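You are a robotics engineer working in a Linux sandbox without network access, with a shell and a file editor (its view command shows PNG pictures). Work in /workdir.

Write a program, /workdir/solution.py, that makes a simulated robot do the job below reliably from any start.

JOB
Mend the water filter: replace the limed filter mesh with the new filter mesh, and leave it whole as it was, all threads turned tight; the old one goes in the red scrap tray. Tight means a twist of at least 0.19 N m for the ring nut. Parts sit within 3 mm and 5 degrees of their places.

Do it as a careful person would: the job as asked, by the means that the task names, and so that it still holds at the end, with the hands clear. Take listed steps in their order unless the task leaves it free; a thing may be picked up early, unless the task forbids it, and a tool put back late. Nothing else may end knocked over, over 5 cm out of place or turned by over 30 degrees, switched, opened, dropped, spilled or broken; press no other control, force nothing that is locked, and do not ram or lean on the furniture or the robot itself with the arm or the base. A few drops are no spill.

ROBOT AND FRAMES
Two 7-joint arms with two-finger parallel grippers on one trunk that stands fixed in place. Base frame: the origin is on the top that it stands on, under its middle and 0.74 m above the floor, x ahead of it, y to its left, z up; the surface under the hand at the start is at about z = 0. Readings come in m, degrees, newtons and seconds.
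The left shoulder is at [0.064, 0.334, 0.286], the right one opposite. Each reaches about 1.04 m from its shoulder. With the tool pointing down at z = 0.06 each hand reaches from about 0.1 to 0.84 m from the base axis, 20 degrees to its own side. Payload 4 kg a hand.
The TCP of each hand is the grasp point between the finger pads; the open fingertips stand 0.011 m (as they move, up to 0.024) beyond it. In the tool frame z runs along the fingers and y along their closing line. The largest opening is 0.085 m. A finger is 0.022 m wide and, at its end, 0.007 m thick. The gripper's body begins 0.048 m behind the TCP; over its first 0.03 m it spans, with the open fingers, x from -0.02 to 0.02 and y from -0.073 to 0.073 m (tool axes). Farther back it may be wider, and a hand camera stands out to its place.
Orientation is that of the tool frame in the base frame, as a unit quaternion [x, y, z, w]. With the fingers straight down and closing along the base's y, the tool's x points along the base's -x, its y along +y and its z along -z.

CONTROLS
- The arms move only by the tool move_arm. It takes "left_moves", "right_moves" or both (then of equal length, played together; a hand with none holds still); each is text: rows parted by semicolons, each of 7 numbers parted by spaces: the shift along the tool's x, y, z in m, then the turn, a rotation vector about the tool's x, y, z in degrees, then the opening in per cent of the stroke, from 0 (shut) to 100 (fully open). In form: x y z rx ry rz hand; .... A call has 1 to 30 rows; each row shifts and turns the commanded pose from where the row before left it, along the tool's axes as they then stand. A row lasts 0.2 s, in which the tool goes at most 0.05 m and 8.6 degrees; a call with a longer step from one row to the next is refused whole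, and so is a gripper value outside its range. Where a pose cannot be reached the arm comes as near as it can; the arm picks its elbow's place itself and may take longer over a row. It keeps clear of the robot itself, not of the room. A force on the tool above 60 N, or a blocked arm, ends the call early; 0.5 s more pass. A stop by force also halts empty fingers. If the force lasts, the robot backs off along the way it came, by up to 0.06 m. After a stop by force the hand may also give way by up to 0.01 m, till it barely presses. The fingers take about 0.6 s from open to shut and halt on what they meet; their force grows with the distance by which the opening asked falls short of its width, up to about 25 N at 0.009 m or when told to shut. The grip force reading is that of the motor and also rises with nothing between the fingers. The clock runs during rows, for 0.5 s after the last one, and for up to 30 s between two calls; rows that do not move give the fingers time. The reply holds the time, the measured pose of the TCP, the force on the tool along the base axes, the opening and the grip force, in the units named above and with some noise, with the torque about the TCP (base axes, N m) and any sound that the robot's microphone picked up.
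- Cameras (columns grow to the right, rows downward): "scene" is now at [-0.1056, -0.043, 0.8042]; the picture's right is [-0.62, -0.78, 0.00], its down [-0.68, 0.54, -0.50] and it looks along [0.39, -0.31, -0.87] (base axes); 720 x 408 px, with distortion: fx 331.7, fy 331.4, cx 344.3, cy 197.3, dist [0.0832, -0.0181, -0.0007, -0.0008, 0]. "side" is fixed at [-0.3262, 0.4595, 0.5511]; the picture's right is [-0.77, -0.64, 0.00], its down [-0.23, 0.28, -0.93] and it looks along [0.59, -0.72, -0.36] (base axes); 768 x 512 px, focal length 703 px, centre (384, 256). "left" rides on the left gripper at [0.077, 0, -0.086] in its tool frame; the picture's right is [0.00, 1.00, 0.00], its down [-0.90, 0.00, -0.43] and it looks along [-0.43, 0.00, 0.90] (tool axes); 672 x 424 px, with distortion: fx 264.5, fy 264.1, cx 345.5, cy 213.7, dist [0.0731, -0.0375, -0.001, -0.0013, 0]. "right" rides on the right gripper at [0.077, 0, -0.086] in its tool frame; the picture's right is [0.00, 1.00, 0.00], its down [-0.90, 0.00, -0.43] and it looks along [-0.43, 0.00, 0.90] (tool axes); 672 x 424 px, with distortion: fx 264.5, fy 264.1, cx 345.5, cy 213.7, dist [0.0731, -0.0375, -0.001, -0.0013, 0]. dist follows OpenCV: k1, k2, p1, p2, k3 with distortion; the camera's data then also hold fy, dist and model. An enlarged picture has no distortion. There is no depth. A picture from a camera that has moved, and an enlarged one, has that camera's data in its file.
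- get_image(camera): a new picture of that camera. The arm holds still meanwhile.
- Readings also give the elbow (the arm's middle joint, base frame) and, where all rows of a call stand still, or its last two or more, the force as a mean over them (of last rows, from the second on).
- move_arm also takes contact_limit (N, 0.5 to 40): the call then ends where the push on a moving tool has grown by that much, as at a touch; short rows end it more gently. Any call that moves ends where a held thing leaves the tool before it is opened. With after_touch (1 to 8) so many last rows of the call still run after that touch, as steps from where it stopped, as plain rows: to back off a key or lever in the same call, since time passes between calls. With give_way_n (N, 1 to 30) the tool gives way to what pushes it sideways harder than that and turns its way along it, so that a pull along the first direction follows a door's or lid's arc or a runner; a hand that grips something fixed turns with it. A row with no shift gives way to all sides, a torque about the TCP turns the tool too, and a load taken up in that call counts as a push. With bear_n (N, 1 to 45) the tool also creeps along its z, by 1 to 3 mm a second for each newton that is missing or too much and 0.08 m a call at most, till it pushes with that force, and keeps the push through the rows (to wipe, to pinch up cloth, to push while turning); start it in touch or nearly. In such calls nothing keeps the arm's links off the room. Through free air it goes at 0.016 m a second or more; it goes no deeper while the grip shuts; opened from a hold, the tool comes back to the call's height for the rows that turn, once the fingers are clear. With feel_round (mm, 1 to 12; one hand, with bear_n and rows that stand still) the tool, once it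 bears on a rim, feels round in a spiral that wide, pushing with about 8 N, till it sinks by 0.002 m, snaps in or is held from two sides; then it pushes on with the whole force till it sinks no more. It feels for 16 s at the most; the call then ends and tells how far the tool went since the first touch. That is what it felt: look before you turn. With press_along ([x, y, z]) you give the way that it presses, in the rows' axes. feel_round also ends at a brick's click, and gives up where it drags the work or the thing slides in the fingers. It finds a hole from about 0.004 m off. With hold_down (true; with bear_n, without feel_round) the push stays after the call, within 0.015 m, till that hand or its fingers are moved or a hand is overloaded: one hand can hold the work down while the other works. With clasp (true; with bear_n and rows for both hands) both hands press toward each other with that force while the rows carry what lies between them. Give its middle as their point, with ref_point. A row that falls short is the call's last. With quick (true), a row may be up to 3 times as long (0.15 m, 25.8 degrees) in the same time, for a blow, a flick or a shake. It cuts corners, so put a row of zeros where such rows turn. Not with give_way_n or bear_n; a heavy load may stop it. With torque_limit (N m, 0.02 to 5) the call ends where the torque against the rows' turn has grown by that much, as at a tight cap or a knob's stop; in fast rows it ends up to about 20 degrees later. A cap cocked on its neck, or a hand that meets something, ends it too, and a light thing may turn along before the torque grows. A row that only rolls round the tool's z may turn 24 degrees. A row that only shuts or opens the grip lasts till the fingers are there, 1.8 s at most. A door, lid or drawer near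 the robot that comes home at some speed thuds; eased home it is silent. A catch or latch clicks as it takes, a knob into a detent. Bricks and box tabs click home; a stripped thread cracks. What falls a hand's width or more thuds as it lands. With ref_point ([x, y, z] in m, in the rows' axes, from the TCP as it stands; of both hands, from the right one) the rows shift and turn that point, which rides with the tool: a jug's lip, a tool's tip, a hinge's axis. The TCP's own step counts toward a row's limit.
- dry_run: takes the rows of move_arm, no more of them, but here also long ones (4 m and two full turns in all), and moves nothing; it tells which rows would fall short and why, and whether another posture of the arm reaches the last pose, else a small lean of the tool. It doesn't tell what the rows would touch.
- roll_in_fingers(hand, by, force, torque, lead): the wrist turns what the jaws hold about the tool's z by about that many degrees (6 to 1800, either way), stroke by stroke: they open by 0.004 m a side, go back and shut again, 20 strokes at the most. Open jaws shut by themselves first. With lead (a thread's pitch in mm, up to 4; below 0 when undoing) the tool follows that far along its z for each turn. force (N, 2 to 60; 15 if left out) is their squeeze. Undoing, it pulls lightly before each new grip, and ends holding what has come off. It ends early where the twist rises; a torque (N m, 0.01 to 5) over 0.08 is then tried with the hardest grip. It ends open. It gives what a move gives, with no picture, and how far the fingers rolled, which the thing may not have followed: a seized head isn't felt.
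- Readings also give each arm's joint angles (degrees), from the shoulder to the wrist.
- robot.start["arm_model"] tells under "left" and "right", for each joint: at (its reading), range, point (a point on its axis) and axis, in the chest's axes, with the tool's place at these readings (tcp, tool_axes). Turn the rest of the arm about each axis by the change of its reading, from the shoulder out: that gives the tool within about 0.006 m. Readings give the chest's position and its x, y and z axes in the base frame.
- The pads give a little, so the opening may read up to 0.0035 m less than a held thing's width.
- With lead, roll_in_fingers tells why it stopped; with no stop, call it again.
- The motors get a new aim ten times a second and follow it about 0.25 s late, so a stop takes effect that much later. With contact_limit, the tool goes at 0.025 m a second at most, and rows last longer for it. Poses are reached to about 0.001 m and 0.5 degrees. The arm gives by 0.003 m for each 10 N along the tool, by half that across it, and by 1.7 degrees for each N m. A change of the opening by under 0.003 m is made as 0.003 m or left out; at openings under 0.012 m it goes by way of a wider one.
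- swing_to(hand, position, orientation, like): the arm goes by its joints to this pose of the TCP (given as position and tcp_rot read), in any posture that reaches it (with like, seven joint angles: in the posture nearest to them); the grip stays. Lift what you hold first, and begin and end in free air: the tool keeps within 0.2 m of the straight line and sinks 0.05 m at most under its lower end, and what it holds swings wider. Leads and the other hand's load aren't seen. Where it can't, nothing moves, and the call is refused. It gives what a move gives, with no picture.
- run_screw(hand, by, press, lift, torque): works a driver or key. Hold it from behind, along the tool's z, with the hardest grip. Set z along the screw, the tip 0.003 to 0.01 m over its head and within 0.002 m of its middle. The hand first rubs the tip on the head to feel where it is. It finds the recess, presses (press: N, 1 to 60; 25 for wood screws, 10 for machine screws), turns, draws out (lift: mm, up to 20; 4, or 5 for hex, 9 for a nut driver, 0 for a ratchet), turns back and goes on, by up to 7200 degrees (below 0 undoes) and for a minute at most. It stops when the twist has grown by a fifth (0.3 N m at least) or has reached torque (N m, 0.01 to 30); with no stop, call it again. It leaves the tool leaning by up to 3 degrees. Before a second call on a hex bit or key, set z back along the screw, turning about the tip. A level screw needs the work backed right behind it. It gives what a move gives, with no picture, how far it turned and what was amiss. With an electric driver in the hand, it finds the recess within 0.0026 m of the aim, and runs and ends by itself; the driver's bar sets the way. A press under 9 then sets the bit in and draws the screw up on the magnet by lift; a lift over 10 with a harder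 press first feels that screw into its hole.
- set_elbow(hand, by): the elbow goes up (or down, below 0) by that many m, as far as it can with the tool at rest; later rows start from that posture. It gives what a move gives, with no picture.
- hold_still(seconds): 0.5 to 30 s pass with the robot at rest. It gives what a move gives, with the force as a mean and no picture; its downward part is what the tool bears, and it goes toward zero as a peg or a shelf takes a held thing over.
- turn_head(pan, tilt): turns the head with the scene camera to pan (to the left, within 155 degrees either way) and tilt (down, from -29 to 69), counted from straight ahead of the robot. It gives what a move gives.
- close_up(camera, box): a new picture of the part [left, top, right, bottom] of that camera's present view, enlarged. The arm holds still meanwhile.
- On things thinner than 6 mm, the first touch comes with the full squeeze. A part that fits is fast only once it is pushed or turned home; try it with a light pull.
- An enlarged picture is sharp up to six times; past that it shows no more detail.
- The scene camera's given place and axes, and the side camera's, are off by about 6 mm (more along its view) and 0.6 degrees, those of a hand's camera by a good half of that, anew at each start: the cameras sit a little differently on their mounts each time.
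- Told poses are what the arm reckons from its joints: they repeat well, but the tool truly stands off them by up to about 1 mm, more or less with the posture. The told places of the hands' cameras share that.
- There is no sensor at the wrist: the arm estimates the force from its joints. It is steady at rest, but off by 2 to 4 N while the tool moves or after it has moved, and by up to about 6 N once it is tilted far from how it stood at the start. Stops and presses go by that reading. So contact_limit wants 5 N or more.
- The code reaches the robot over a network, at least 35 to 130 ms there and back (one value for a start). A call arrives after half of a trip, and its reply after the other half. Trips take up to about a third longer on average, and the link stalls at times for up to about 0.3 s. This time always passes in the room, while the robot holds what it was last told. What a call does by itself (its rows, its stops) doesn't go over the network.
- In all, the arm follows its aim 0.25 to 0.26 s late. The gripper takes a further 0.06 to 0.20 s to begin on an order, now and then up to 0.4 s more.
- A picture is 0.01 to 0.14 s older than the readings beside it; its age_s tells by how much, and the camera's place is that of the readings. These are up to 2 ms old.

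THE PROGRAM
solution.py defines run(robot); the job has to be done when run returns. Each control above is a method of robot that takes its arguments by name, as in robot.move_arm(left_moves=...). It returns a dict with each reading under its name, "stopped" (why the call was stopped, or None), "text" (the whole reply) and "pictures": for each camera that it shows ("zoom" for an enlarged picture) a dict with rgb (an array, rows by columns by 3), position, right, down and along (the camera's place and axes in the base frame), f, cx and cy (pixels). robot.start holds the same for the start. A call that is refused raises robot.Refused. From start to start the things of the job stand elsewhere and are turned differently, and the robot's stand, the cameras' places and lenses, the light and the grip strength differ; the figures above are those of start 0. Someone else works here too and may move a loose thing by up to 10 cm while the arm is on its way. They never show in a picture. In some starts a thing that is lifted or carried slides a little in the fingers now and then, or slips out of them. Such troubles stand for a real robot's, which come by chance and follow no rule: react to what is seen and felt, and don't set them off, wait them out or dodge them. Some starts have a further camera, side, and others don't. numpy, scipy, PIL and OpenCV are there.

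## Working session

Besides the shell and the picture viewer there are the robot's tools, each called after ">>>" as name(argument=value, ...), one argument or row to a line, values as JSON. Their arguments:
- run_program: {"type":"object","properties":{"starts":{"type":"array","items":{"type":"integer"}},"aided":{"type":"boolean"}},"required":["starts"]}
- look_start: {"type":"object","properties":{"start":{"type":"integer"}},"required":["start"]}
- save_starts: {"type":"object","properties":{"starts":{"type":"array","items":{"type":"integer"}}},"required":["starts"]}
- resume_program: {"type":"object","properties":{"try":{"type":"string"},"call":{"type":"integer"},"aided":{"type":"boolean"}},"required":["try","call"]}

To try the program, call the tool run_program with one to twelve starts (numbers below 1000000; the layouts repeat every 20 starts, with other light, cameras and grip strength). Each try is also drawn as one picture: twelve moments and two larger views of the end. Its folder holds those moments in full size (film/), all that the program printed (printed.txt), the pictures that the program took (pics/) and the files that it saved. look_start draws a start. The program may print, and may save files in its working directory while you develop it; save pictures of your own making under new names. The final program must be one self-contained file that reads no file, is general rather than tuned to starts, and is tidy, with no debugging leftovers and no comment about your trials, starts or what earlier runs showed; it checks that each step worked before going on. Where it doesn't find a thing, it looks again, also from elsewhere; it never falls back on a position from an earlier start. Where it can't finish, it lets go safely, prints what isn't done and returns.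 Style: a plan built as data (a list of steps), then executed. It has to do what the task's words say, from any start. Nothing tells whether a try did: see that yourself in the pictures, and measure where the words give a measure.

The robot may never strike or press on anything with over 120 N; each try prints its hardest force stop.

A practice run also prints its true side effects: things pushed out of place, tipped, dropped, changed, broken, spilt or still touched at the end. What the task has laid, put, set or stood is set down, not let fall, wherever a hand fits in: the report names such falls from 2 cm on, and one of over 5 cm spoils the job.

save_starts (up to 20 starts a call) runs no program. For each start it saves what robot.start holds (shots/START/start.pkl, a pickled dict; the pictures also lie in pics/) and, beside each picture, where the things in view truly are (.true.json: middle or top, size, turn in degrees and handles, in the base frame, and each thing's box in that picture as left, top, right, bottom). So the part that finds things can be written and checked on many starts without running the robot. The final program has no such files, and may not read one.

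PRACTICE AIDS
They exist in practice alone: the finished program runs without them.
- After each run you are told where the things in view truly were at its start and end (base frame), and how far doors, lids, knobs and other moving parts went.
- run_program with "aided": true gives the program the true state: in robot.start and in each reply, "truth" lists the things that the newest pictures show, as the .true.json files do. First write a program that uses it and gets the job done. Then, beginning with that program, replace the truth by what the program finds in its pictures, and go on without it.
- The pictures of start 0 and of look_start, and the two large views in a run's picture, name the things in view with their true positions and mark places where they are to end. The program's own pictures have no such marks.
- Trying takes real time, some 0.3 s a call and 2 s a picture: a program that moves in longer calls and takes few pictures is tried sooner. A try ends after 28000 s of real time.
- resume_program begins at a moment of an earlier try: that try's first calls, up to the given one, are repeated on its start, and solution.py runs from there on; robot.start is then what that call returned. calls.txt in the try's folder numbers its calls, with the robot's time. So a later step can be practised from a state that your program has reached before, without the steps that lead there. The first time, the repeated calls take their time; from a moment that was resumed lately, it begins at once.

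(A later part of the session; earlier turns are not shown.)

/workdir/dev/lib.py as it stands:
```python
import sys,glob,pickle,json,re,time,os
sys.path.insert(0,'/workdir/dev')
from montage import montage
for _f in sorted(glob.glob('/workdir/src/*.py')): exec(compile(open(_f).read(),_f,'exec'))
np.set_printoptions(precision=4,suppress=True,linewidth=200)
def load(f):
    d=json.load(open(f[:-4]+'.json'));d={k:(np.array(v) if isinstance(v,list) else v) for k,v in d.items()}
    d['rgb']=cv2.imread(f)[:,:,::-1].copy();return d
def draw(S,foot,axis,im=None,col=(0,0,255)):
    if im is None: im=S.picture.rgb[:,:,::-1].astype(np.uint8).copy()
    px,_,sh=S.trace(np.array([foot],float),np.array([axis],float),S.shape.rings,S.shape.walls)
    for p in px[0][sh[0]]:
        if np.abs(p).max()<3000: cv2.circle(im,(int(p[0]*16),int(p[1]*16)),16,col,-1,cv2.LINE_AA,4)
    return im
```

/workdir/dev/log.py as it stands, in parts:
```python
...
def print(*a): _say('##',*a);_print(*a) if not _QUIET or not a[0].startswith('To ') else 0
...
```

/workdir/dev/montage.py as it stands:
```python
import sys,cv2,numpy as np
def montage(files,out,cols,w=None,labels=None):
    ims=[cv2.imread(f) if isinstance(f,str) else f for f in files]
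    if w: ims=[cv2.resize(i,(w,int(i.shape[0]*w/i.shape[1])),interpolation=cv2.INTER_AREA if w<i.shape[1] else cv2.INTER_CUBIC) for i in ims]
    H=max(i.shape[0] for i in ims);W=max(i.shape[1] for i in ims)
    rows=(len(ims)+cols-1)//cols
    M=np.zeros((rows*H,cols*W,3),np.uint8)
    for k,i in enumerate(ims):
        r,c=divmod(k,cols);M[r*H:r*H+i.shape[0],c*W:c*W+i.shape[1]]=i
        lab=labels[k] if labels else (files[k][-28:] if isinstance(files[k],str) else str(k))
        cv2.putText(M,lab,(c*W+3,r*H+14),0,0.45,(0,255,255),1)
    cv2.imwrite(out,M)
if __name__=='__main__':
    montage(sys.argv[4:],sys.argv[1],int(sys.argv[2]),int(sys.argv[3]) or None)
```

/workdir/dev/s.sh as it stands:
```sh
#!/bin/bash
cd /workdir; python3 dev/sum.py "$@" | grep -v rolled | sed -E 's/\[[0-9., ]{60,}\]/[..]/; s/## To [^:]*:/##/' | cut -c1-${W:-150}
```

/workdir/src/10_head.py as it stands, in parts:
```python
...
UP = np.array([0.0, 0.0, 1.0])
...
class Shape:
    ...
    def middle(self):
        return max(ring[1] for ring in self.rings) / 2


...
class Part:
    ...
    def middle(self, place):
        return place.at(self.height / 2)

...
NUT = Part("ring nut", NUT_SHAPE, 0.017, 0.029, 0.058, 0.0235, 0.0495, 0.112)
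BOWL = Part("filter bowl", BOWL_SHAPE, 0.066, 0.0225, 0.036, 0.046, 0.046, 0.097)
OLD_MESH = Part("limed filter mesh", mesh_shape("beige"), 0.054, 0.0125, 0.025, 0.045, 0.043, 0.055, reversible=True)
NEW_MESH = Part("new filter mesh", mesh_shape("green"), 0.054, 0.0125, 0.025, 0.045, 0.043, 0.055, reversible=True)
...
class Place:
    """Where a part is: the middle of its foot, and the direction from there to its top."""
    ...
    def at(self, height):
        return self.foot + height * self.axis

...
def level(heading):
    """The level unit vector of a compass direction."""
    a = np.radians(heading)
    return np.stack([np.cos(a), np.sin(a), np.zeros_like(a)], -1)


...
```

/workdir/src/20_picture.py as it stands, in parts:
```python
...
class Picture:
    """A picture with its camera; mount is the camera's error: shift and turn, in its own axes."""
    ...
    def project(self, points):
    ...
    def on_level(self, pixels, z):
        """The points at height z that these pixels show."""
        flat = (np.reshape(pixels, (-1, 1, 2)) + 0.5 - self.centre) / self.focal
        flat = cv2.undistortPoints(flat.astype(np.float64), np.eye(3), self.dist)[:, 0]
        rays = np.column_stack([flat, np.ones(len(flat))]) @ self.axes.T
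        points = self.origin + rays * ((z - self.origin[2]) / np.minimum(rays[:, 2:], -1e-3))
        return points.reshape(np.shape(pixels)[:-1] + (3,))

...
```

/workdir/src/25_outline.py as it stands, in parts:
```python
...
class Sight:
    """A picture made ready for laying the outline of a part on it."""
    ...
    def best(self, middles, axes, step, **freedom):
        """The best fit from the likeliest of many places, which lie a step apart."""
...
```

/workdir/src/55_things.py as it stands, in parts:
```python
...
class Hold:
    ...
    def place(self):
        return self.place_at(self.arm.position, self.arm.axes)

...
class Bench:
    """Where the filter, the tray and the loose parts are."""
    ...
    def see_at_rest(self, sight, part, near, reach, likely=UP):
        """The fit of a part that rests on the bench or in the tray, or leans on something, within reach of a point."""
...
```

>>> run_program(
  starts=[10,4,21,1,3,6],
  aided=true,
)

```text
start 10: the program ran to its end; ended at 549 s after 236 calls; force stops 0; side effects: none; picture: runs/020_start10/film.png
truly, at the start (base frame, m): new filter mesh middle [0.881, 0.177, 0.027], turned -64.0 degrees; filter bowl middle [0.35, 0.085, 0.079], turned 180.0 degrees; ring nut middle [0.35, 0.085, 0.052], turned 180.0 degrees; limed filter mesh middle [0.35, 0.085, 0.07], turned 180.0 degrees; red scrap tray top [0.16, 0.07, 0.004], turned -180.0 degrees; filter head middle [0.35, 0.085, 0.032], turned 180.0 degrees; leaflet middle [0.595, -0.253, 0.133], turned -164.0 degrees; scrap tray middle [0.16, 0.07, 0.018], turned -180.0 degrees
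truly, at the end (base frame, m): new filter mesh middle [0.35, 0.085, 0.07], turned -42.0 degrees; filter bowl middle [0.35, 0.085, 0.079], turned -180.0 degrees; ring nut middle [0.35, 0.085, 0.052], turned 60.0 degrees; limed filter mesh middle [0.157, 0.066, 0.031], turned -165.0 degrees; red scrap tray top [0.16, 0.07, 0.004], turned -180.0 degrees; leaflet middle [0.595, -0.253, 0.133], turned -164.0 degrees; filter head middle [0.35, 0.085, 0.032], turned -180.0 degrees
The filter is mended.

start 4: the program ran to its end; ended at 309 s after 122 calls; force stops 0; side effects: none; picture: runs/020_start4/film.png
truly, at the start (base frame, m): new filter mesh middle [0.095, -0.095, 0.027], turned -156.0 degrees; filter bowl middle [0.165, -0.2, 0.079], turned -90.0 degrees; ring nut middle [0.165, -0.2, 0.052], turned -90.0 degrees; limed filter mesh middle [0.165, -0.2, 0.07], turned -90.0 degrees; red scrap tray top [0.18, -0.39, 0.004], turned -90.0 degrees; leaflet middle [0.51, 0.026, 0.133], turned -101.0 degrees; scrap tray middle [0.18, -0.39, 0.018], turned -90.0 degrees; filter head middle [0.165, -0.2, 0.032], turned -90.0 degrees
truly, at the end (base frame, m): new filter mesh middle [0.095, -0.095, 0.027], turned -156.0 degrees; filter bowl middle [0.338, -0.209, 0.02], turned -35.0 degrees; ring nut middle [0.241, -0.041, 0.009], turned 169.0 degrees; limed filter mesh middle [0.165, -0.2, 0.07], turned -90.0 degrees; red scrap tray top [0.18, -0.39, 0.004], turned -90.0 degrees; flange nut middle [0.565, 0.465, 0.009], turned -87.0 degrees; parts bin middle [0.615, 0.44, 0.035], turned -91.0 degrees; leaflet middle [0.51, 0.026, 0.133], turned -101.0 degrees; flange nut middle [0.615, 0.464, 0.009], turned -93.0 degrees; scrap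 tray middle [0.18, -0.39, 0.018], turned -90.0 degrees; filter head middle [0.165, -0.2, 0.032], turned -90.0 degrees
Stopped: no hand can get to the filter bowl. Not done: lift off the bowl and put it aside; put the limed mesh in the scrap tray; fit the new mesh; fit the bowl; put the ring nut on; tighten the ring nut; draw the hands clear.

start 21: the program ran to its end; ended at 460 s after 194 calls; force stops 0; side effects: wj wf limed was dropped, not set down; picture: runs/020_start21/film.png
truly, at the start (base frame, m): new filter mesh middle [0.243, 0.177, 0.027], turned -146.0 degrees; filter bowl middle [0.215, -0.1, 0.079], turned -90.0 degrees; ring nut middle [0.215, -0.1, 0.052], turned -90.0 degrees; limed filter mesh middle [0.215, -0.1, 0.07], turned -90.0 degrees; red scrap tray top [0.23, -0.29, 0.004], turned -90.0 degrees; leaflet middle [0.576, 0.14, 0.133], turned -108.0 degrees; scrap tray middle [0.23, -0.29, 0.018], turned -90.0 degrees
truly, at the end (base frame, m): new filter mesh middle [0.243, 0.177, 0.027], turned -146.0 degrees; filter bowl middle [0.36, -0.141, 0.033], turned -80.0 degrees; ring nut middle [0.28, 0.07, 0.009], turned 175.0 degrees; limed filter mesh middle [0.291, -0.194, 0.012], turned -69.0 degrees; red scrap tray top [0.23, -0.29, 0.004], turned -90.0 degrees; leaflet middle [0.576, 0.14, 0.133], turned -108.0 degrees; scrap tray middle [0.23, -0.29, 0.018], turned -90.0 degrees
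Stopped: the limed filter mesh cannot be found. Not done: put the limed mesh in the scrap tray; fit the new mesh; fit the bowl; put the ring nut on; tighten the ring nut; draw the hands clear.

start 1: the program ran to its end; ended at 1288 s after 622 calls; force stops 0; side effects: none; picture: runs/020_start1/film.png
truly, at the start (base frame, m): new filter mesh middle [0.243, 0.177, 0.027], turned -146.0 degrees; filter bowl middle [0.215, -0.1, 0.079], turned -90.0 degrees; ring nut middle [0.215, -0.1, 0.052], turned -90.0 degrees; limed filter mesh middle [0.215, -0.1, 0.07], turned -90.0 degrees; red scrap tray top [0.23, -0.29, 0.004], turned -90.0 degrees; leaflet middle [0.576, 0.14, 0.133], turned -108.0 degrees; filter head middle [0.215, -0.1, 0.032], turned -90.0 degrees; scrap tray middle [0.23, -0.29, 0.018], turned -90.0 degrees
truly, at the end (base frame, m): new filter mesh middle [0.214, -0.1, 0.07], turned -3.0 degrees; filter bowl middle [0.444, -0.229, 0.02], turned -138.0 degrees; ring nut middle [0.28, 0.061, 0.009], turned 175.0 degrees; limed filter mesh middle [0.23, -0.287, 0.031], turned -45.0 degrees; red scrap tray top [0.23, -0.29, 0.004], turned -90.0 degrees; leaflet middle [0.576, 0.14, 0.133], turned -108.0 degrees; scrap tray middle [0.23, -0.29, 0.018], turned -90.0 degrees
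Stopped: it went wrong too often. Not done: fit the bowl; put the ring nut on; tighten the ring nut; draw the hands clear.

start 3: the program ran to its end; ended at 1085 s after 528 calls; force stops 0; side effects: none; picture: runs/020_start3/film.png
truly, at the start (base frame, m): new filter mesh middle [0.304, 0.323, 0.027], turned -108.0 degrees; filter bowl middle [0.215, -0.15, 0.079], turned -90.0 degrees; ring nut middle [0.215, -0.15, 0.052], turned -90.0 degrees; limed filter mesh middle [0.215, -0.15, 0.07], turned -90.0 degrees; red scrap tray top [0.23, -0.34, 0.004], turned -90.0 degrees; scrap tray middle [0.23, -0.34, 0.018], turned -90.0 degrees; leaflet middle [0.626, 0.132, 0.133], turned -94.0 degrees; filter head middle [0.215, -0.15, 0.032], turned -90.0 degrees
truly, at the end (base frame, m): new filter mesh middle [0.215, -0.149, 0.07], turned -135.0 degrees; filter bowl middle [0.338, -0.028, 0.02], turned -162.0 degrees; ring nut middle [0.359, -0.09, 0.009], turned 161.0 degrees; limed filter mesh middle [0.226, -0.342, 0.031], turned -44.0 degrees; red scrap tray top [0.23, -0.34, 0.004], turned -90.0 degrees; leaflet middle [0.626, 0.132, 0.133], turned -94.0 degrees; scrap tray middle [0.23, -0.34, 0.018], turned -90.0 degrees; filter head middle [0.215, -0.15, 0.032], turned -90.0 degrees; flange nut middle [0.616, 0.514, 0.009], turned -87.0 degrees; flange nut middle [0.665, 0.466, 0.009], turned -84.0 degrees
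Stopped: it went wrong too often. Not done: fit the bowl; put the ring nut on; tighten the ring nut; draw the hands clear.

start 6: the program ran to its end; ended at 488 s after 205 calls; force stops 0; side effects: none; picture: runs/020_start6/film.png
truly, at the start (base frame, m): new filter mesh middle [0.272, 0.135, 0.027], turned -127.0 degrees; filter bowl middle [0.215, -0.25, 0.079], turned -90.0 degrees; ring nut middle [0.215, -0.25, 0.052], turned -90.0 degrees; limed filter mesh middle [0.215, -0.25, 0.07], turned -90.0 degrees; red scrap tray top [0.23, -0.44, 0.004], turned -90.0 degrees; leaflet middle [0.559, 0.091, 0.133], turned -102.0 degrees; scrap tray middle [0.23, -0.44, 0.018], turned -90.0 degrees; filter head middle [0.215, -0.25, 0.032], turned -90.0 degrees
truly, at the end (base frame, m): new filter mesh middle [0.215, -0.25, 0.07], turned -156.0 degrees; filter bowl middle [0.215, -0.25, 0.079], turned -90.0 degrees; ring nut middle [0.215, -0.25, 0.052], turned 148.0 degrees; limed filter mesh middle [0.228, -0.44, 0.031], turned -90.0 degrees; red scrap tray top [0.23, -0.44, 0.004], turned -90.0 degrees; leaflet middle [0.559, 0.091, 0.133], turned -102.0 degrees; filter head middle [0.215, -0.25, 0.032], turned -90.0 degrees; flange nut middle [0.615, 0.367, 0.009], turned -93.0 degrees; flange nut middle [0.616, 0.414, 0.009], turned -87.0 degrees; scrap tray middle [0.23, -0.44, 0.018], turned -90.0 degrees; parts bin middle [0.665, 0.39, 0.035], turned -91.0 degrees; flange nut middle [0.666, 0.413, 0.009], turned -93.0 degrees; hex bolt middle [0.619, 0.499, 0.01], turned -83.0 degrees
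The filter is mended.
```

```bash
cd /workdir && dev/s.sh runs/020_start{10,4,21,6}; dev/s.sh runs/020_start1 | head -50; dev/s.sh runs/020_start3 | head -40
```

```text
===== runs/020_start10
 6 21 joints untangle left [131. -9. 126. 91. 7. 84. -5.] [ 8. 6. 10. 90. -1. 84. 2.] 6.3 s
 25 53 calib right 5 [1.5 1.1 2. ] [-0.1 -0.1 -0.1] [350.3 85.1 60. ] misfit 0.42
 39 145 ref ring nut [-0.3 0.2 2.8] r tilt 0 lean 0 w 57.6 err [0.9 1. 0.1] tilt 0/1 [0.4, 0.4]
 103 255 look l new mesh [884. 181. 0.] shift [-18.2 10.6 0. ] err [3.2 3.9 0. ] tilt 0/0 [0.84, 0.41] cpu 2
 103 255 ## the new mesh is not quite where it was thought to be
 108 264 look l new mesh [885. 178. 0.] shift [ 1.1 -3.3 0. ] err [4.3 0.5 0. ] tilt 0/0 [0.81, 0.41] cpu 2
 112 273 ref new mesh [ 1.1 -1.2 -1.7] l tilt 35 lean 35 w 24.5 err [ 3.5 -0.3 -0. ] tilt 0/0 [0.76, 0.76]
 143 331 FAILED look_in_hand [0.27, 0.42] []
 143 331 ## the new mesh has turned in the fingers
 146 335 FAILED look_in_hand [0.4, 0.56] []
 146 335 ## the new mesh has turned in the fingers
 237 549 ## The is mended.
===== runs/020_start4
 23 50 calib left 5 [ 1.6 -0.5 0.3] [ 0.2 -0.1 -0. ] [ 165.4 -199.9 60. ] misfit 0.36
 62 192 stop move_arm stopped in row 10 (left hand): the held thing left the tool; the commanded pose is now the measured one
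 62 192 ['heard: thud']
 70 205 CHANGES [[234, -75], [267, -59], [202, -54], [740, 606], [202, -192], [162, -241], [317, -205], [212, -14], [256, -11], [1197, 1414], [1148, 1
 92 247 SEARCH bowl [ 205. -290. 34.] err [-132.5 -81.3 14.2] tilt 106/95 [0.16, 0.15, 0.27, 0.25, 0.26, 0.26, 0.14, 0.11, 0.35, 0.13, 0.12, 0.3, 0.41
 92 247 ## the bowl slipped out of the fingers
 101 266 CHANGES [[234, -75], [267, -59], [202, -54], [740, 606], [202, -192], [162, -241], [317, -205], [256, -11], [212, -14], [1197, 1414], [358, -
 120 295 SEARCH bowl [ 138. -292. 21.] err [-200.1 -83.1 0.7] tilt 95/95 [..] cpu 11
 120 295 FAILED look_at [..] [([0.338, -0.209, 0.02], 95)]
 120 295 ## the bowl was not where it should be
 123 309 ## Stopped: no hand can get to the bowl. Not done: lift off the bowl and put it aside; put the limed mesh in the scrap tray; fit the new mesh
===== runs/020_start21
 23 48 calib left 5 [ 0.2 -1.4 -1.2] [ 0.2 -0.2 -0. ] [215.7 -99.6 60. ] misfit 0.41
 88 229 DROP limed mesh [ 224. -161. 104.] spin 10
 97 244 CHANGES [[1025, 896], [284, 103], [246, 90], [263, -190], [299, -175], [916, 832], [229, -123], [312, 77], [251, -66], [350, -112], [789, 555]
 116 280 SEARCH limed mesh [ 235. -166. 13.] err [-55.6 28.3 1.3] tilt 83/90 [..] cpu 20
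 116 280 ## the limed mesh slipped out of the fingers
 125 301 CHANGES [[1025, 896], [290, 100], [249, 93], [263, -190], [299, -175], [916, 832], [229, -123], [312, 71], [251, -66], [350, -112], [240, 58]
 153 361 SEARCH limed mesh [ 236. -166. 13.] err [-55.5 28.4 1.4] tilt 83/90 [..] cpu 28
 153 361 FAILED look_at [..] [([0.291, -0.194, 0.012], 90)]
 153 361 ## the limed mesh was not where it should be
 164 387 CHANGES [[1031, 898], [284, 103], [246, 90], [263, -190], [299, -175], [916, 832], [229, -123], [312, 77], [251, -66], [363, -113], [243, 52]
 192 448 FAILED search [..] [([0.291, -0.194, 0.012], 90)]
 192 448 FAILED look_at [..] [([0.291, -0.194, 0.012], 90)]
 195 460 ## Stopped: the limed mesh cannot be found. Not done: put the limed mesh in the scrap tray; fit the new mesh; fit the bowl; put the ring nut 
===== runs/020_start6
 25 49 calib left 5 [ 0.7 3.1 -2.1] [-0. 0.1 0. ] [ 214.7 -250.1 60. ] misfit 0.45
 45 157 ['heard: thud']
 46 157 DROP ring nut [259. -86. 42.] spin 11
 54 172 CHANGES [[250, -66], [217, -82], [259, -100], [213, -291], [254, -245], [217, -44], [288, -75], [1053, 556], [872, 468], [181, -268]]
 57 178 SEARCH ring nut [249. -69. 8.] err [-0.4 -0.3 -0.5] tilt 0/0 [0.76, 0.34, 0.25] cpu 3
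 57 178 ## the ring nut slipped out of the fingers
 155 340 ['heard: thud']
 156 340 DROP ring nut [249. -69. 135.] spin 0
 164 352 CHANGES [[285, -46], [248, -53], [256, 117], [213, -291], [270, -82], [297, 117], [262, -16], [241, -428], [251, -242], [282, 153], [309, -76
 167 359 SEARCH ring nut [279. -45. 8.] err [-0.8 0.1 -0.5] tilt 0/0 [0.76, 0.36, 0.24] cpu 3
 167 359 ## the ring nut slipped out of the fingers
 206 488 ## The is mended.
===== runs/020_start1
 23 47 calib left 5 [-3.1 0.5 -5.2] [-0.1 -0.1 0. ] [ 214.8 -100.5 60. ] misfit 0.41
 62 191 ['heard: thud']
 63 191 DROP bowl [ 387. -186. 76.] spin 18
 72 207 CHANGES [[242, 46], [230, -134], [300, 35], [249, 83], [290, 92], [249, -74], [741, 607], [430, -234], [459, -207], [406, -201], [1142, 1441],
 81 222 SEARCH bowl [ 463. -208. 20.] err [19. 20.7 0.2] tilt 94/95 [0.25, 0.24, 0.29, 0.25, 0.27, 0.31, 0.18, 0.17, 0.36] cpu 6
 81 222 ## the bowl slipped out of the fingers
 116 283 DROP new mesh [252. -6. 75.] spin 0
 124 296 CHANGES [[242, 46], [213, -3], [741, 596], [249, 9], [226, 167], [244, -274], [230, -134], [300, 35], [249, 83], [1329, 1445], [1157, 1421], 
 127 301 SEARCH new mesh [237. 22. 12.] err [ 4.8 5.3 -0.5] tilt 90/90 [0.15, 0.46] cpu 2
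 127 301 ## the new mesh slipped out of the fingers
 143 334 hand new mesh [-23.2 0. 41.8] slid [2.1 0. 1.4] lean 47.2 err [ 0.6 -0.2 0.1] tilt 3/179 [0.86, 0.86]
 182 404 CHANGES [[226, 167], [242, 46], [244, -274], [230, -134], [300, 35], [249, 83], [249, -74], [308, 77], [205, -270], [269, 168], [741, 603], [
 195 426 SEARCH bowl [ 268. -283. 25.] err [-176.5 -53.9 5.3] tilt 92/95 [..] cpu 9
 195 426 FAILED look_at [..] [([0.444, -0.229, 0.02], 95)]
 195 426 ## the bowl was not where it should be
 204 444 CHANGES [[226, 167], [242, 46], [244, -274], [230, -134], [300, 35], [249, 83], [308, 77], [249, -74], [205, -268], [1121, 1418], [1328, 1450
 211 456 SEARCH bowl [ 267. -282. 26.] err [-176.8 -53.4 5.5] tilt 92/95 [0.25, 0.24, 0.39, 0.5, 0.24, 0.25, 0.42, 0.52] cpu 4
 211 456 FAILED look_at [0.25, 0.24, 0.39, 0.5, 0.24, 0.25, 0.42, 0.52] [([0.444, -0.229, 0.02], 95)]
 211 456 ## the bowl was not where it should be
 220 475 CHANGES [[242, 46], [226, 167], [244, -274], [230, -134], [300, 35], [249, 83], [308, 77], [249, -74], [1328, 1458], [269, 168], [205, -268],
 233 497 SEARCH bowl [ 267. -108. 23.] err [-176.9 121.1 2.6] tilt 93/95 [..] cpu 8
 233 497 FAILED look_at [..] [([0.444, -0.229, 0.02], 95)]
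 233 497 ## the bowl was not where it should be
 242 514 CHANGES [[236, 159], [242, 46], [244, -274], [230, -134], [300, 35], [249, 83], [1328, 1458], [308, 77], [249, -74], [205, -268], [243, 196],
 260 540 SEARCH bowl [ 192. -191. 22.] err [-252.2 38.3 1.7] tilt 97/95 [..] cpu 12
 260 540 FAILED look_at [..] [([0.444, -0.229, 0.02], 95)]
 260 540 ## the bowl was not where it should be
 269 561 CHANGES [[226, 167], [242, 71], [244, -274], [249, 34], [230, -134], [300, 35], [308, 77], [249, -74], [266, 165], [205, -268], [426, -230], 
 292 600 SEARCH bowl [ 240. -192. 20.] err [-204.4 37.5 0.4] tilt 94/95 [0.16, 0.14, 0.37, 0.38, 0.15, 0.17, 0.23, 0.22, 0.24, 0.44, 0.48, 0.16, 0.17,
 292 600 FAILED look_at [..] [([0.444, -0.229, 0.0
 292 600 ## the bowl was not where it should be
 301 622 CHANGES [[229, 161], [242, 46], [244, -274], [230, -134], [1227, 1394], [300, 35], [249, 83], [1340, 1411], [308, 77], [249, -74], [1167, 138
 329 675 SEARCH bowl [ 240. -193. 21.] err [-204.3 36.2 0.6] tilt 95/95 [0.16, 0.15, 0.35, 0.39, 0.27, 0.23, 0.43, 0.5, 0.14, 0.16, 0.24, 0.17, 0.19, 
 329 675 FAILED look_at [..] 
 329 675 ## the bowl was not where it should be
 338 697 CHANGES [[242, 71], [229, 161], [244, -274], [249, 34], [230, -134], [300, 35], [1234, 1402], [1159, 1393], [308, 77], [249, -74], [205, -268
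 366 752 SEARCH bowl [ 218. -108. 75.] err [-226.1 120.7 55.3] tilt 13/95 [0.15, 0.16, 0.37, 0.38, 0.21, 0.24, 0.4, 0.48, 0.15, 0.16, 0.23, 0.23, 0.24
 366 752 FAILED look_at [0.15, 0.16, 0.37, 0.38, 0.21, 0.24, 0.4, 0.48, 0.15, 0.16, 0.23, 0.23, 0.24, 0.45, 0.51, 0.37, 0.2, 0.22, 0.42, 0.53, 0.27, 0
 366 752 ## the bowl was not where it should be
 377 791 CHANGES [[226, 167], [242, 46], [879, -470], [244, -274], [230, -134], [300, 35], [1159, 1393], [249, 83], [741, 603], [1211, 1399], [947, -4
 400 829 SEARCH bowl [290. -96. 22.] err [-154.3 133.3 1.7] tilt 94/95 [0.14, 0.17, 0.36, 0.38, 0.15, 0.15, 0.27, 0.1, 0.1, 0.2, 0.19, 0.19, 0.26, 0.3
 400 829 FAILED look_at [..] [([0.444, -0.229, 0.02],
 400 829 ## the bowl was not where it should be
 409 849 CHANGES [[229, 161], [242, 71], [879, -470], [244, -274], [249, 34], [230, -134], [300, 35], [1329, 1450], [947, -487], [308, 77], [249, -74]
 436 899 SEARCH bowl [ 215. -103. 62.] err [-229. 126.1 42.5] tilt 14/95 [0.15, 0.15, 0.28, 0.16, 0.18, 0.35, 0.39, 0.25, 0.28, 0.34, 0.3, 0.23, 0.19,
 436 899 FAILED look_at [..]
 436 899 ## the bowl was not where it should be
 446 936 CHANGES [[229, 161], [242, 71], [879, -470], [244, -274], [249, 34], [230, -134], [300, 35], [249, -74], [308, 77], [947, -487], [1320, 1454]
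 468 972 SEARCH bowl [ 288. -128. 20.] err [-155.8 100.8 0.3] tilt 94/95 [0.15, 0.16, 0.37, 0.38, 0.17, 0.18, 0.28, 0.32, 0.09, 0.21, 0.29, 0.26, 0.34
===== runs/020_start3
 6 18 joints untangle left [36. 7. 41. 91. -4. 84. 6.] [ 5. 6. 6. 90. -0. 84. 1.] 2.4 s
 25 51 calib left 5 [-0.4 -2.2 1.5] [-0.3 0. -0. ] [ 214.9 -149.2 60. ] misfit 0.40
 47 160 hand ring nut [ 0.1 0. 26.1] slid [0.2 0. 2.6] lean -0.3 err [-0. 0.4 0.7] tilt 0/0 [0.76, 0.76]
 68 196 DROP bowl [276. 10. 35.] spin 13
 76 209 CHANGES [[322, -107], [322, -69], [363, -122], [219, -192], [246, -139], [277, -56], [739, 506], [312, -33], [392, -96], [264, -21]]
 82 220 SEARCH bowl [327. -36. 20.] err [28.7 5.9 0.2] tilt 94/95 [0.18, 0.21, 0.31, 0.22, 0.21, 0.38] cpu 4
 82 220 ## the bowl slipped out of the fingers
 121 290 DROP new mesh [265. -85. 71.] spin -12
 129 304 CHANGES [[258, -18], [336, -117], [220, -361], [287, 301], [316, -86], [270, 17], [219, -192], [246, -139], [739, 506], [381, -114], [202, -3
 132 311 SEARCH new mesh [281. -6. 13.] err [ 0.1 -0.2 -0.2] tilt 89/90 [0.25, 0.81, 0.81] cpu 3
 132 311 ## the new mesh slipped out of the fingers
 150 353 hand new mesh [-25.1 0. 39.7] slid [-0.2 0. 0.7] lean 49.8 err [ 0.4 -0.1 -3.5] tilt 0/0 [0.82, 0.86]
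 173 400 hand new mesh [ 1.4 0. 40.7] slid [ 1.5 0. -3.5] lean -0.2 err [ 0.3 -0.3 0.3] tilt 1/0 [0.78, 0.78]
 188 427 CHANGES [[322, -107], [220, -361], [287, 301], [322, -69], [363, -122], [1021, -894], [219, -192], [246, -139], [184, -180], [370, -59], [312
 215 479 SEARCH bowl [ 220. -159. 90.] err [-118.2 -131.2 70.2] tilt 12/95 [0.18, 0.16, 0.28, 0.17, 0.19, 0.31, 0.16, 0.15, 0.29, 0.15, 0.15, 0.28, 0.
 215 479 FAILED look_at [..] [([0.338, -0.028, 0.02], 95)]
 215 479 ## the bowl was not where it should be
 226 518 CHANGES [[329, -114], [220, -361], [284, 303], [319, -75], [1027, -896], [219, -192], [374, -120], [246, -139], [184, -180], [370, -59], [202
 245 549 SEARCH bowl [ 186. -241. 22.] err [-151.6 -212.8 2.2] tilt 90/95 [..] cpu 12
 245 549 FAILED look_at [..] [([0.338, -0.028, 0.02], 95)]
 245 549 ## the bowl was not where it should be
 254 568 CHANGES [[329, -114], [220, -361], [284, 303], [319, -75], [1021, -894], [219, -192], [374, -120], [246, -139], [184, -180], [370, -59], [316
 273 596 SEARCH bowl [ 240. -241. 21.] err [ -97.7 -213. 0.7] tilt 95/95 [..] cpu 13
 273 596 FAILED look_at [..] [([0.338, -0.028, 0.02], 95)]
 273 596 ## the bowl was not where it should be
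 282 615 CHANGES [[329, -114], [220, -361], [287, 301], [319, -75], [1021, -894], [219, -192], [374, -120], [246, -139], [184, -180], [370, -59], [312
 289 628 SEARCH bowl [ 157. -155. 21.] err [-181.2 -127.4 0.6] tilt 95/95 [0.18, 0.15, 0.32, 0.21, 0.15, 0.37, 0.39] cpu 4
 289 628 FAILED look_at [0.18, 0.15, 0.32, 0.21, 0.15, 0.37, 0.39] [([0.338, -0.028, 0.02], 95)]
 289 628 ## the bowl was not where it should be
 297 650 joints untangle left [37. 7. 43. 91. -5. 84. 6.] [ 5. 6. 6. 90. -1. 84. 1.] 2.6 s
 299 651 CHANGES [[329, -114], [220, -361], [287, 301], [319, -75], [1027, -896], [374, -120], [219, -192], [246, -139], [184, -180], [312, -39], [367
 320 681 SEARCH bowl [ 185. -226. 21.] err [-152.5 -198.4 0.7] tilt 93/95 [..] cpu 12
 320 681 FAILED look_at [..] [([0.338, -0.028, 0.02], 95)]
 320 681 ## the bowl was not where it should be
 329 703 CHANGES [[329, -114], [220, -361], [284, 303], [319, -75], [1021, -894], [219, -192], [374, -120], [246, -139], [184, -180], [370, -59], [202
 356 756 SEARCH bowl [ 256. -342. 25.] err [ -82.2 -314.1 5. ] tilt 95/95 [0.19, 0.16, 0.38, 0.39, 0.19, 0.17, 0.32, 0.16, 0.16, 0.31, 0.21, 0.19, 0.2
 356 756 FAILED look_at [..] [([0.338, -0
 356 756 ## the bowl was not where it should be
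 364 779 joints untangle left [36. 7. 42. 91. -5. 84. 6.] [ 6. 6. 7. 90. -1. 84. 1.] 2.6 s
```

```bash
cd /workdir && cat > dev/t21.py <<'EOF'
# montage: t21.py run:n ... ; the outline at the truth-guided best fit, side by side with the plain picture
exec(open('dev/lib.py').read())
PARTS={p.name:p for p in(NUT,BOWL,OLD_MESH,NEW_MESH)}
ims=[];labs=[]
for arg in sys.argv[1:]:
    run,ns=arg.split(':');ns=[int(x) for x in ns.split(',')]
    for e in pickle.load(open('runs/'+run+'/log.pkl','rb')):
        if e['n'] not in ns: continue
        p=PARTS[[p for p in PARTS if p in e['tag']][0]];t={t['name']:t for t in e['truth']}.get(p.name)
        S=Sight(Picture(e['pic'],e['mount'].get(e['cam'],np.zeros(6))),p.shape)
        im=S.picture.rgb[:,:,::-1].astype(np.uint8).copy();lab=''
        ims.append(im.copy());labs.append('%s %d %s'%(run,e['n'],e['tag']))
        if t:
            c=np.array(t['centre']);a=np.radians(t['tilt'])
            axes=np.sin(a)*level(np.arange(0,360,10.))+np.cos(a)*UP
            f=S.best(np.tile(c,(36,1)),axes,.003,turns=np.eye(3))
            if f.place is not None: im=draw(S,f.place.foot,f.place.axis);lab='%.2f'%f.match
        ims.append(im);labs.append(lab)
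montage(ims,'view/a.png',2,labels=labs)
EOF
python3 - <<'EOF'
import pickle
for r,a,b in(('020_start1',72,90),('020_start1',168,182),('020_start3',76,90),('020_start3',176,188),('020_start21',97,116)):
    print(r,[(e['n'],e['tag'][:8],(e['tool']['left'][0]*1e3).round().astype(int).tolist()) for e in pickle.load(open('/workdir/runs/'+r+'/log.pkl','rb')) if a<=e['n']<=b])
EOF
```

```text
020_start1 [(74, 'search f', [387, -170, 155]), (77, 'search f', [400, -182, 147]), (80, 'search f', [441, -175, 154]), (84, 'look_at ', [215, -101, 158]), (88, 'see_in_h', [214, -100, 88])]
020_start1 [(171, 'look_at ', [215, -100, 158]), (176, 'look_at ', [477, -189, 93]), (181, 'search f', [419, 331, 358])]
020_start3 [(78, 'search f', [264, -20, 159]), (81, 'search f', [313, -33, 160]), (85, 'look_at ', [215, -149, 158])]
020_start3 [(178, 'look_at ', [215, -148, 154]), (183, 'look_at ', [304, -48, 94]), (187, 'search f', [420, 331, 360])]
020_start21 [(100, 'search l', [229, -123, 159]), (103, 'search l', [261, -152, 159]), (106, 'search l', [193, -114, 160]), (109, 'search l', [263, -190, 159]), (112, 'search l', [216, -100, 199]), (115, 'search l', [220, -150, 200])]
```

```bash
cd /workdir && python3 dev/t21.py 020_start1:80,176 020_start3:183 020_start21:109
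```

```text
(no output)
```

View /workdir/view/a.png

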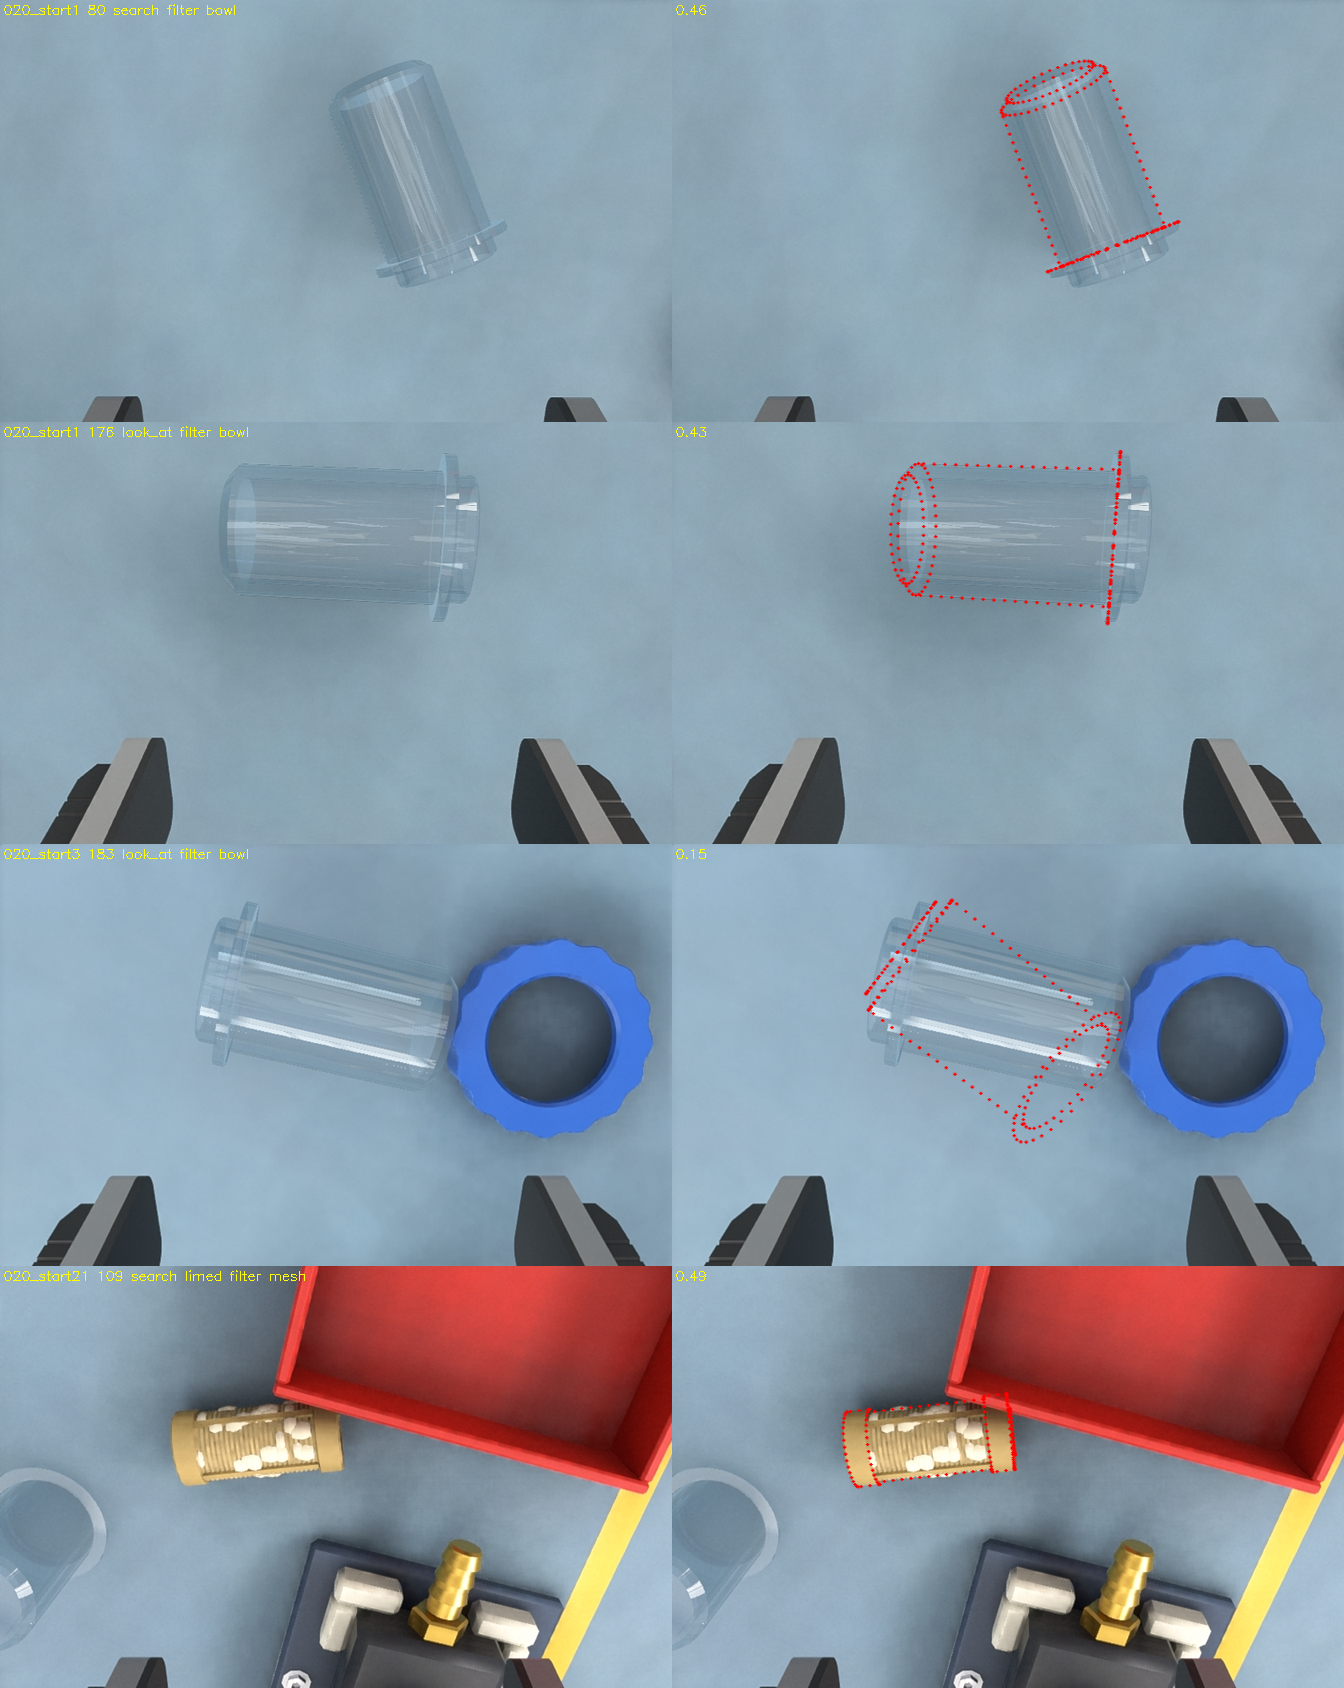

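```bash
cd /workdir && cat > dev/mkset.py <<'EOF'
exec(open('dev/lib.py').read())
PARTS={p.name:p for p in(NUT,BOWL,OLD_MESH,NEW_MESH)}
out=[]
for run in sorted(glob.glob('runs/01[89]_*')+glob.glob('runs/02*')):
    seen={}
    for e in pickle.load(open(run+'/log.pkl','rb')):
        for t in e['truth'] or []: seen[t['name']]=t
        if not e['tag'].startswith(('search','look_at')) or e['cam']=='scene' or not e['bench']: continue
        p=PARTS[[p for p in PARTS if p in e['tag']][0]]
        P=Picture(e['pic'],e['mount'][e['cam']]);t={t['name']:t for t in e['truth']}.get(p.name)
        mid=P.on_level(P.size/2,0.02)
        inview=t is not None and np.all(np.abs(P.project(np.array(t['centre']))-P.size/2)<P.size/2-50)
        if inview and t['centre'][2]>.045: continue
        if inview and t['tilt']<5 and e['tag'].startswith('look') and np.random.default_rng(e['n']).random()<.8: continue
        if t is not None and not inview and np.linalg.norm(np.array(t['centre'])-mid)<.09: continue
        places={}
        for q in PARTS.values():
            if q.name in e['bench'][2] and q.name in seen and np.linalg.norm(Place(*e['bench'][2][q.name]).at(q.height/2)-seen[q.name]['centre'])<.02: places[q.name]=e['bench'][2][q.name]
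        out.append(dict(run=run[5:],n=e['n'],pic=e['pic'],mount=e['mount'][e['cam']],part=p.name,truth=t if inview else None,mid=mid,filter=e['bench'][0],tray=e['bench'][1],places=places))
pickle.dump(out,open('dev/set.pkl','wb'))
from collections import Counter
print(Counter((o['part'],None if o['truth'] is None else int(round(o['truth']['tilt']/45)*45)) for o in out))
EOF
python3 dev/mkset.py
cat > dev/t22.py <<'EOF'
exec(open('dev/lib.py').read())
from multiprocessing import Pool
PARTS={p.name:p for p in(NUT,BOWL,OLD_MESH,NEW_MESH)}
D=pickle.load(open('dev/set.pkl','rb'))
if len(sys.argv)>2: exec(open(sys.argv[2]).read())
cv2.setNumThreads(1)
def one(k):
    o=D[k];p=PARTS[o['part']];b=Bench.__new__(Bench);b.filter=o['filter'];b.tray_block,b.lengthwise=o['tray'];b.tray=np.array(b.tray_block[:2])
    b.places={PARTS[n]:Place(*v) for n,v in o['places'].items()}
    near=o['mid'] if o['truth'] is None else np.array(o['truth']['centre'])+np.random.default_rng(k).normal(0,.008,3)
    t=time.process_time()
    f=b.see_at_rest(Picture(o['pic'],o['mount']),p,near,.04)
    err=None if o['truth'] is None or f.place is None else np.linalg.norm(p.middle(f.place)-o['truth']['centre'])
    return k,float(f.match),err,None if f.place is None else np.degrees(np.arccos(np.clip(f.place.axis[2],-1,1))),time.process_time()-t
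ks=[k for k,o in enumerate(D) if sys.argv[1] in o['part']]
pos=[k for k in ks if D[k]['truth']];neg=[k for k in ks if not D[k]['truth']]
pos=pos[::max(1,len(pos)//45)];neg=neg[::max(1,len(neg)//45)]
with Pool(2) as P: R=P.map(one,pos+neg)
good=[];bad=[]
for k,m,err,tilt,t in R[:len(pos)]:
    T=D[k]['truth']['tilt'];ok=err is not None and err<.007 and (abs(tilt-T)<20 or PARTS[D[k]['part']].reversible and abs(180-tilt-T)<20)
    good.append(round(m,2)) if ok else bad.append((D[k]['run'],D[k]['n'],round(m,2),err and round(err*1e3),tilt and round(tilt),T))
print('good',sorted(good));print('bad',len(bad),bad);print('false',sorted(round(r[1],2) for r in R[len(pos):]),[(D[r[0]]['run'],D[r[0]]['n']) for r in R[len(pos):] if r[1]>.4][:8]);print('cpu',np.mean([r[4] for r in R]))
EOF
cat > /tmp/old.py <<'EOF'
_o=Bench.see_at_rest
Bench.see_at_rest=lambda s,P,p,*a:_o(s,Sight(P,p.shape),p,*a)
EOF
export OMP_NUM_THREADS=1 OPENBLAS_NUM_THREADS=1; time python3 dev/t22.py bowl /tmp/old.py; python3 dev/t22.py limed /tmp/old.py
```

```text
Counter({('filter bowl', None): 187, ('filter bowl', 90): 62, ('limed filter mesh', None): 36, ('new filter mesh', 90): 23, ('ring nut', 135): 16, ('limed filter mesh', 90): 16, ('ring nut', 0): 9, ('limed filter mesh', 0): 9, ('new filter mesh', 0): 7, ('new filter mesh', 180): 6, ('filter bowl', 0): 5})multiprocessing.pool.RemoteTraceback: 
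"""
Traceback (most recent call last):
  File "/workdir/dev/t22.py", line 8, in one
    o=D[k];p=PARTS[o['part']];b=Bench.__new__(Bench);b.filter=o['filter'];b.tray_block,b.lengthwise=o['tray'];b.tray=np.array(b.tray_block[:2])
                                                                          ^^^^^^^^^^^^^^^^^^^^^^^^^
ValueError: too many values to unpack (expected 2)
"""

The above exception was the direct cause of the following exception:

Traceback (most recent call last):
  File "/workdir/dev/t22.py", line 18, in <module>
    with Pool(2) as P: R=P.map(one,pos+neg)
                         ~~~~~^^^^^^^^^^^^^
ValueError: too many values to unpack (expected 2)

real	1m39.553s
user	2m52.963s
sys	0m6.601s
multiprocessing.pool.RemoteTraceback: 
"""
Traceback (most recent call last):
  File "/workdir/dev/t22.py", line 8, in one
    o=D[k];p=PARTS[o['part']];b=Bench.__new__(Bench);b.filter=o['filter'];b.tray_block,b.lengthwise=o['tray'];b.tray=np.array(b.tray_block[:2])
                                                                          ^^^^^^^^^^^^^^^^^^^^^^^^^
ValueError: too many values to unpack (expected 2)
"""

The above exception was the direct cause of the following exception:

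Traceback (most recent call last):
  File "/workdir/dev/t22.py", line 18, in <module>
    with Pool(2) as P: R=P.map(one,pos+neg)
                         ~~~~~^^^^^^^^^^^^^
ValueError: too many values to unpack (expected 2)
```

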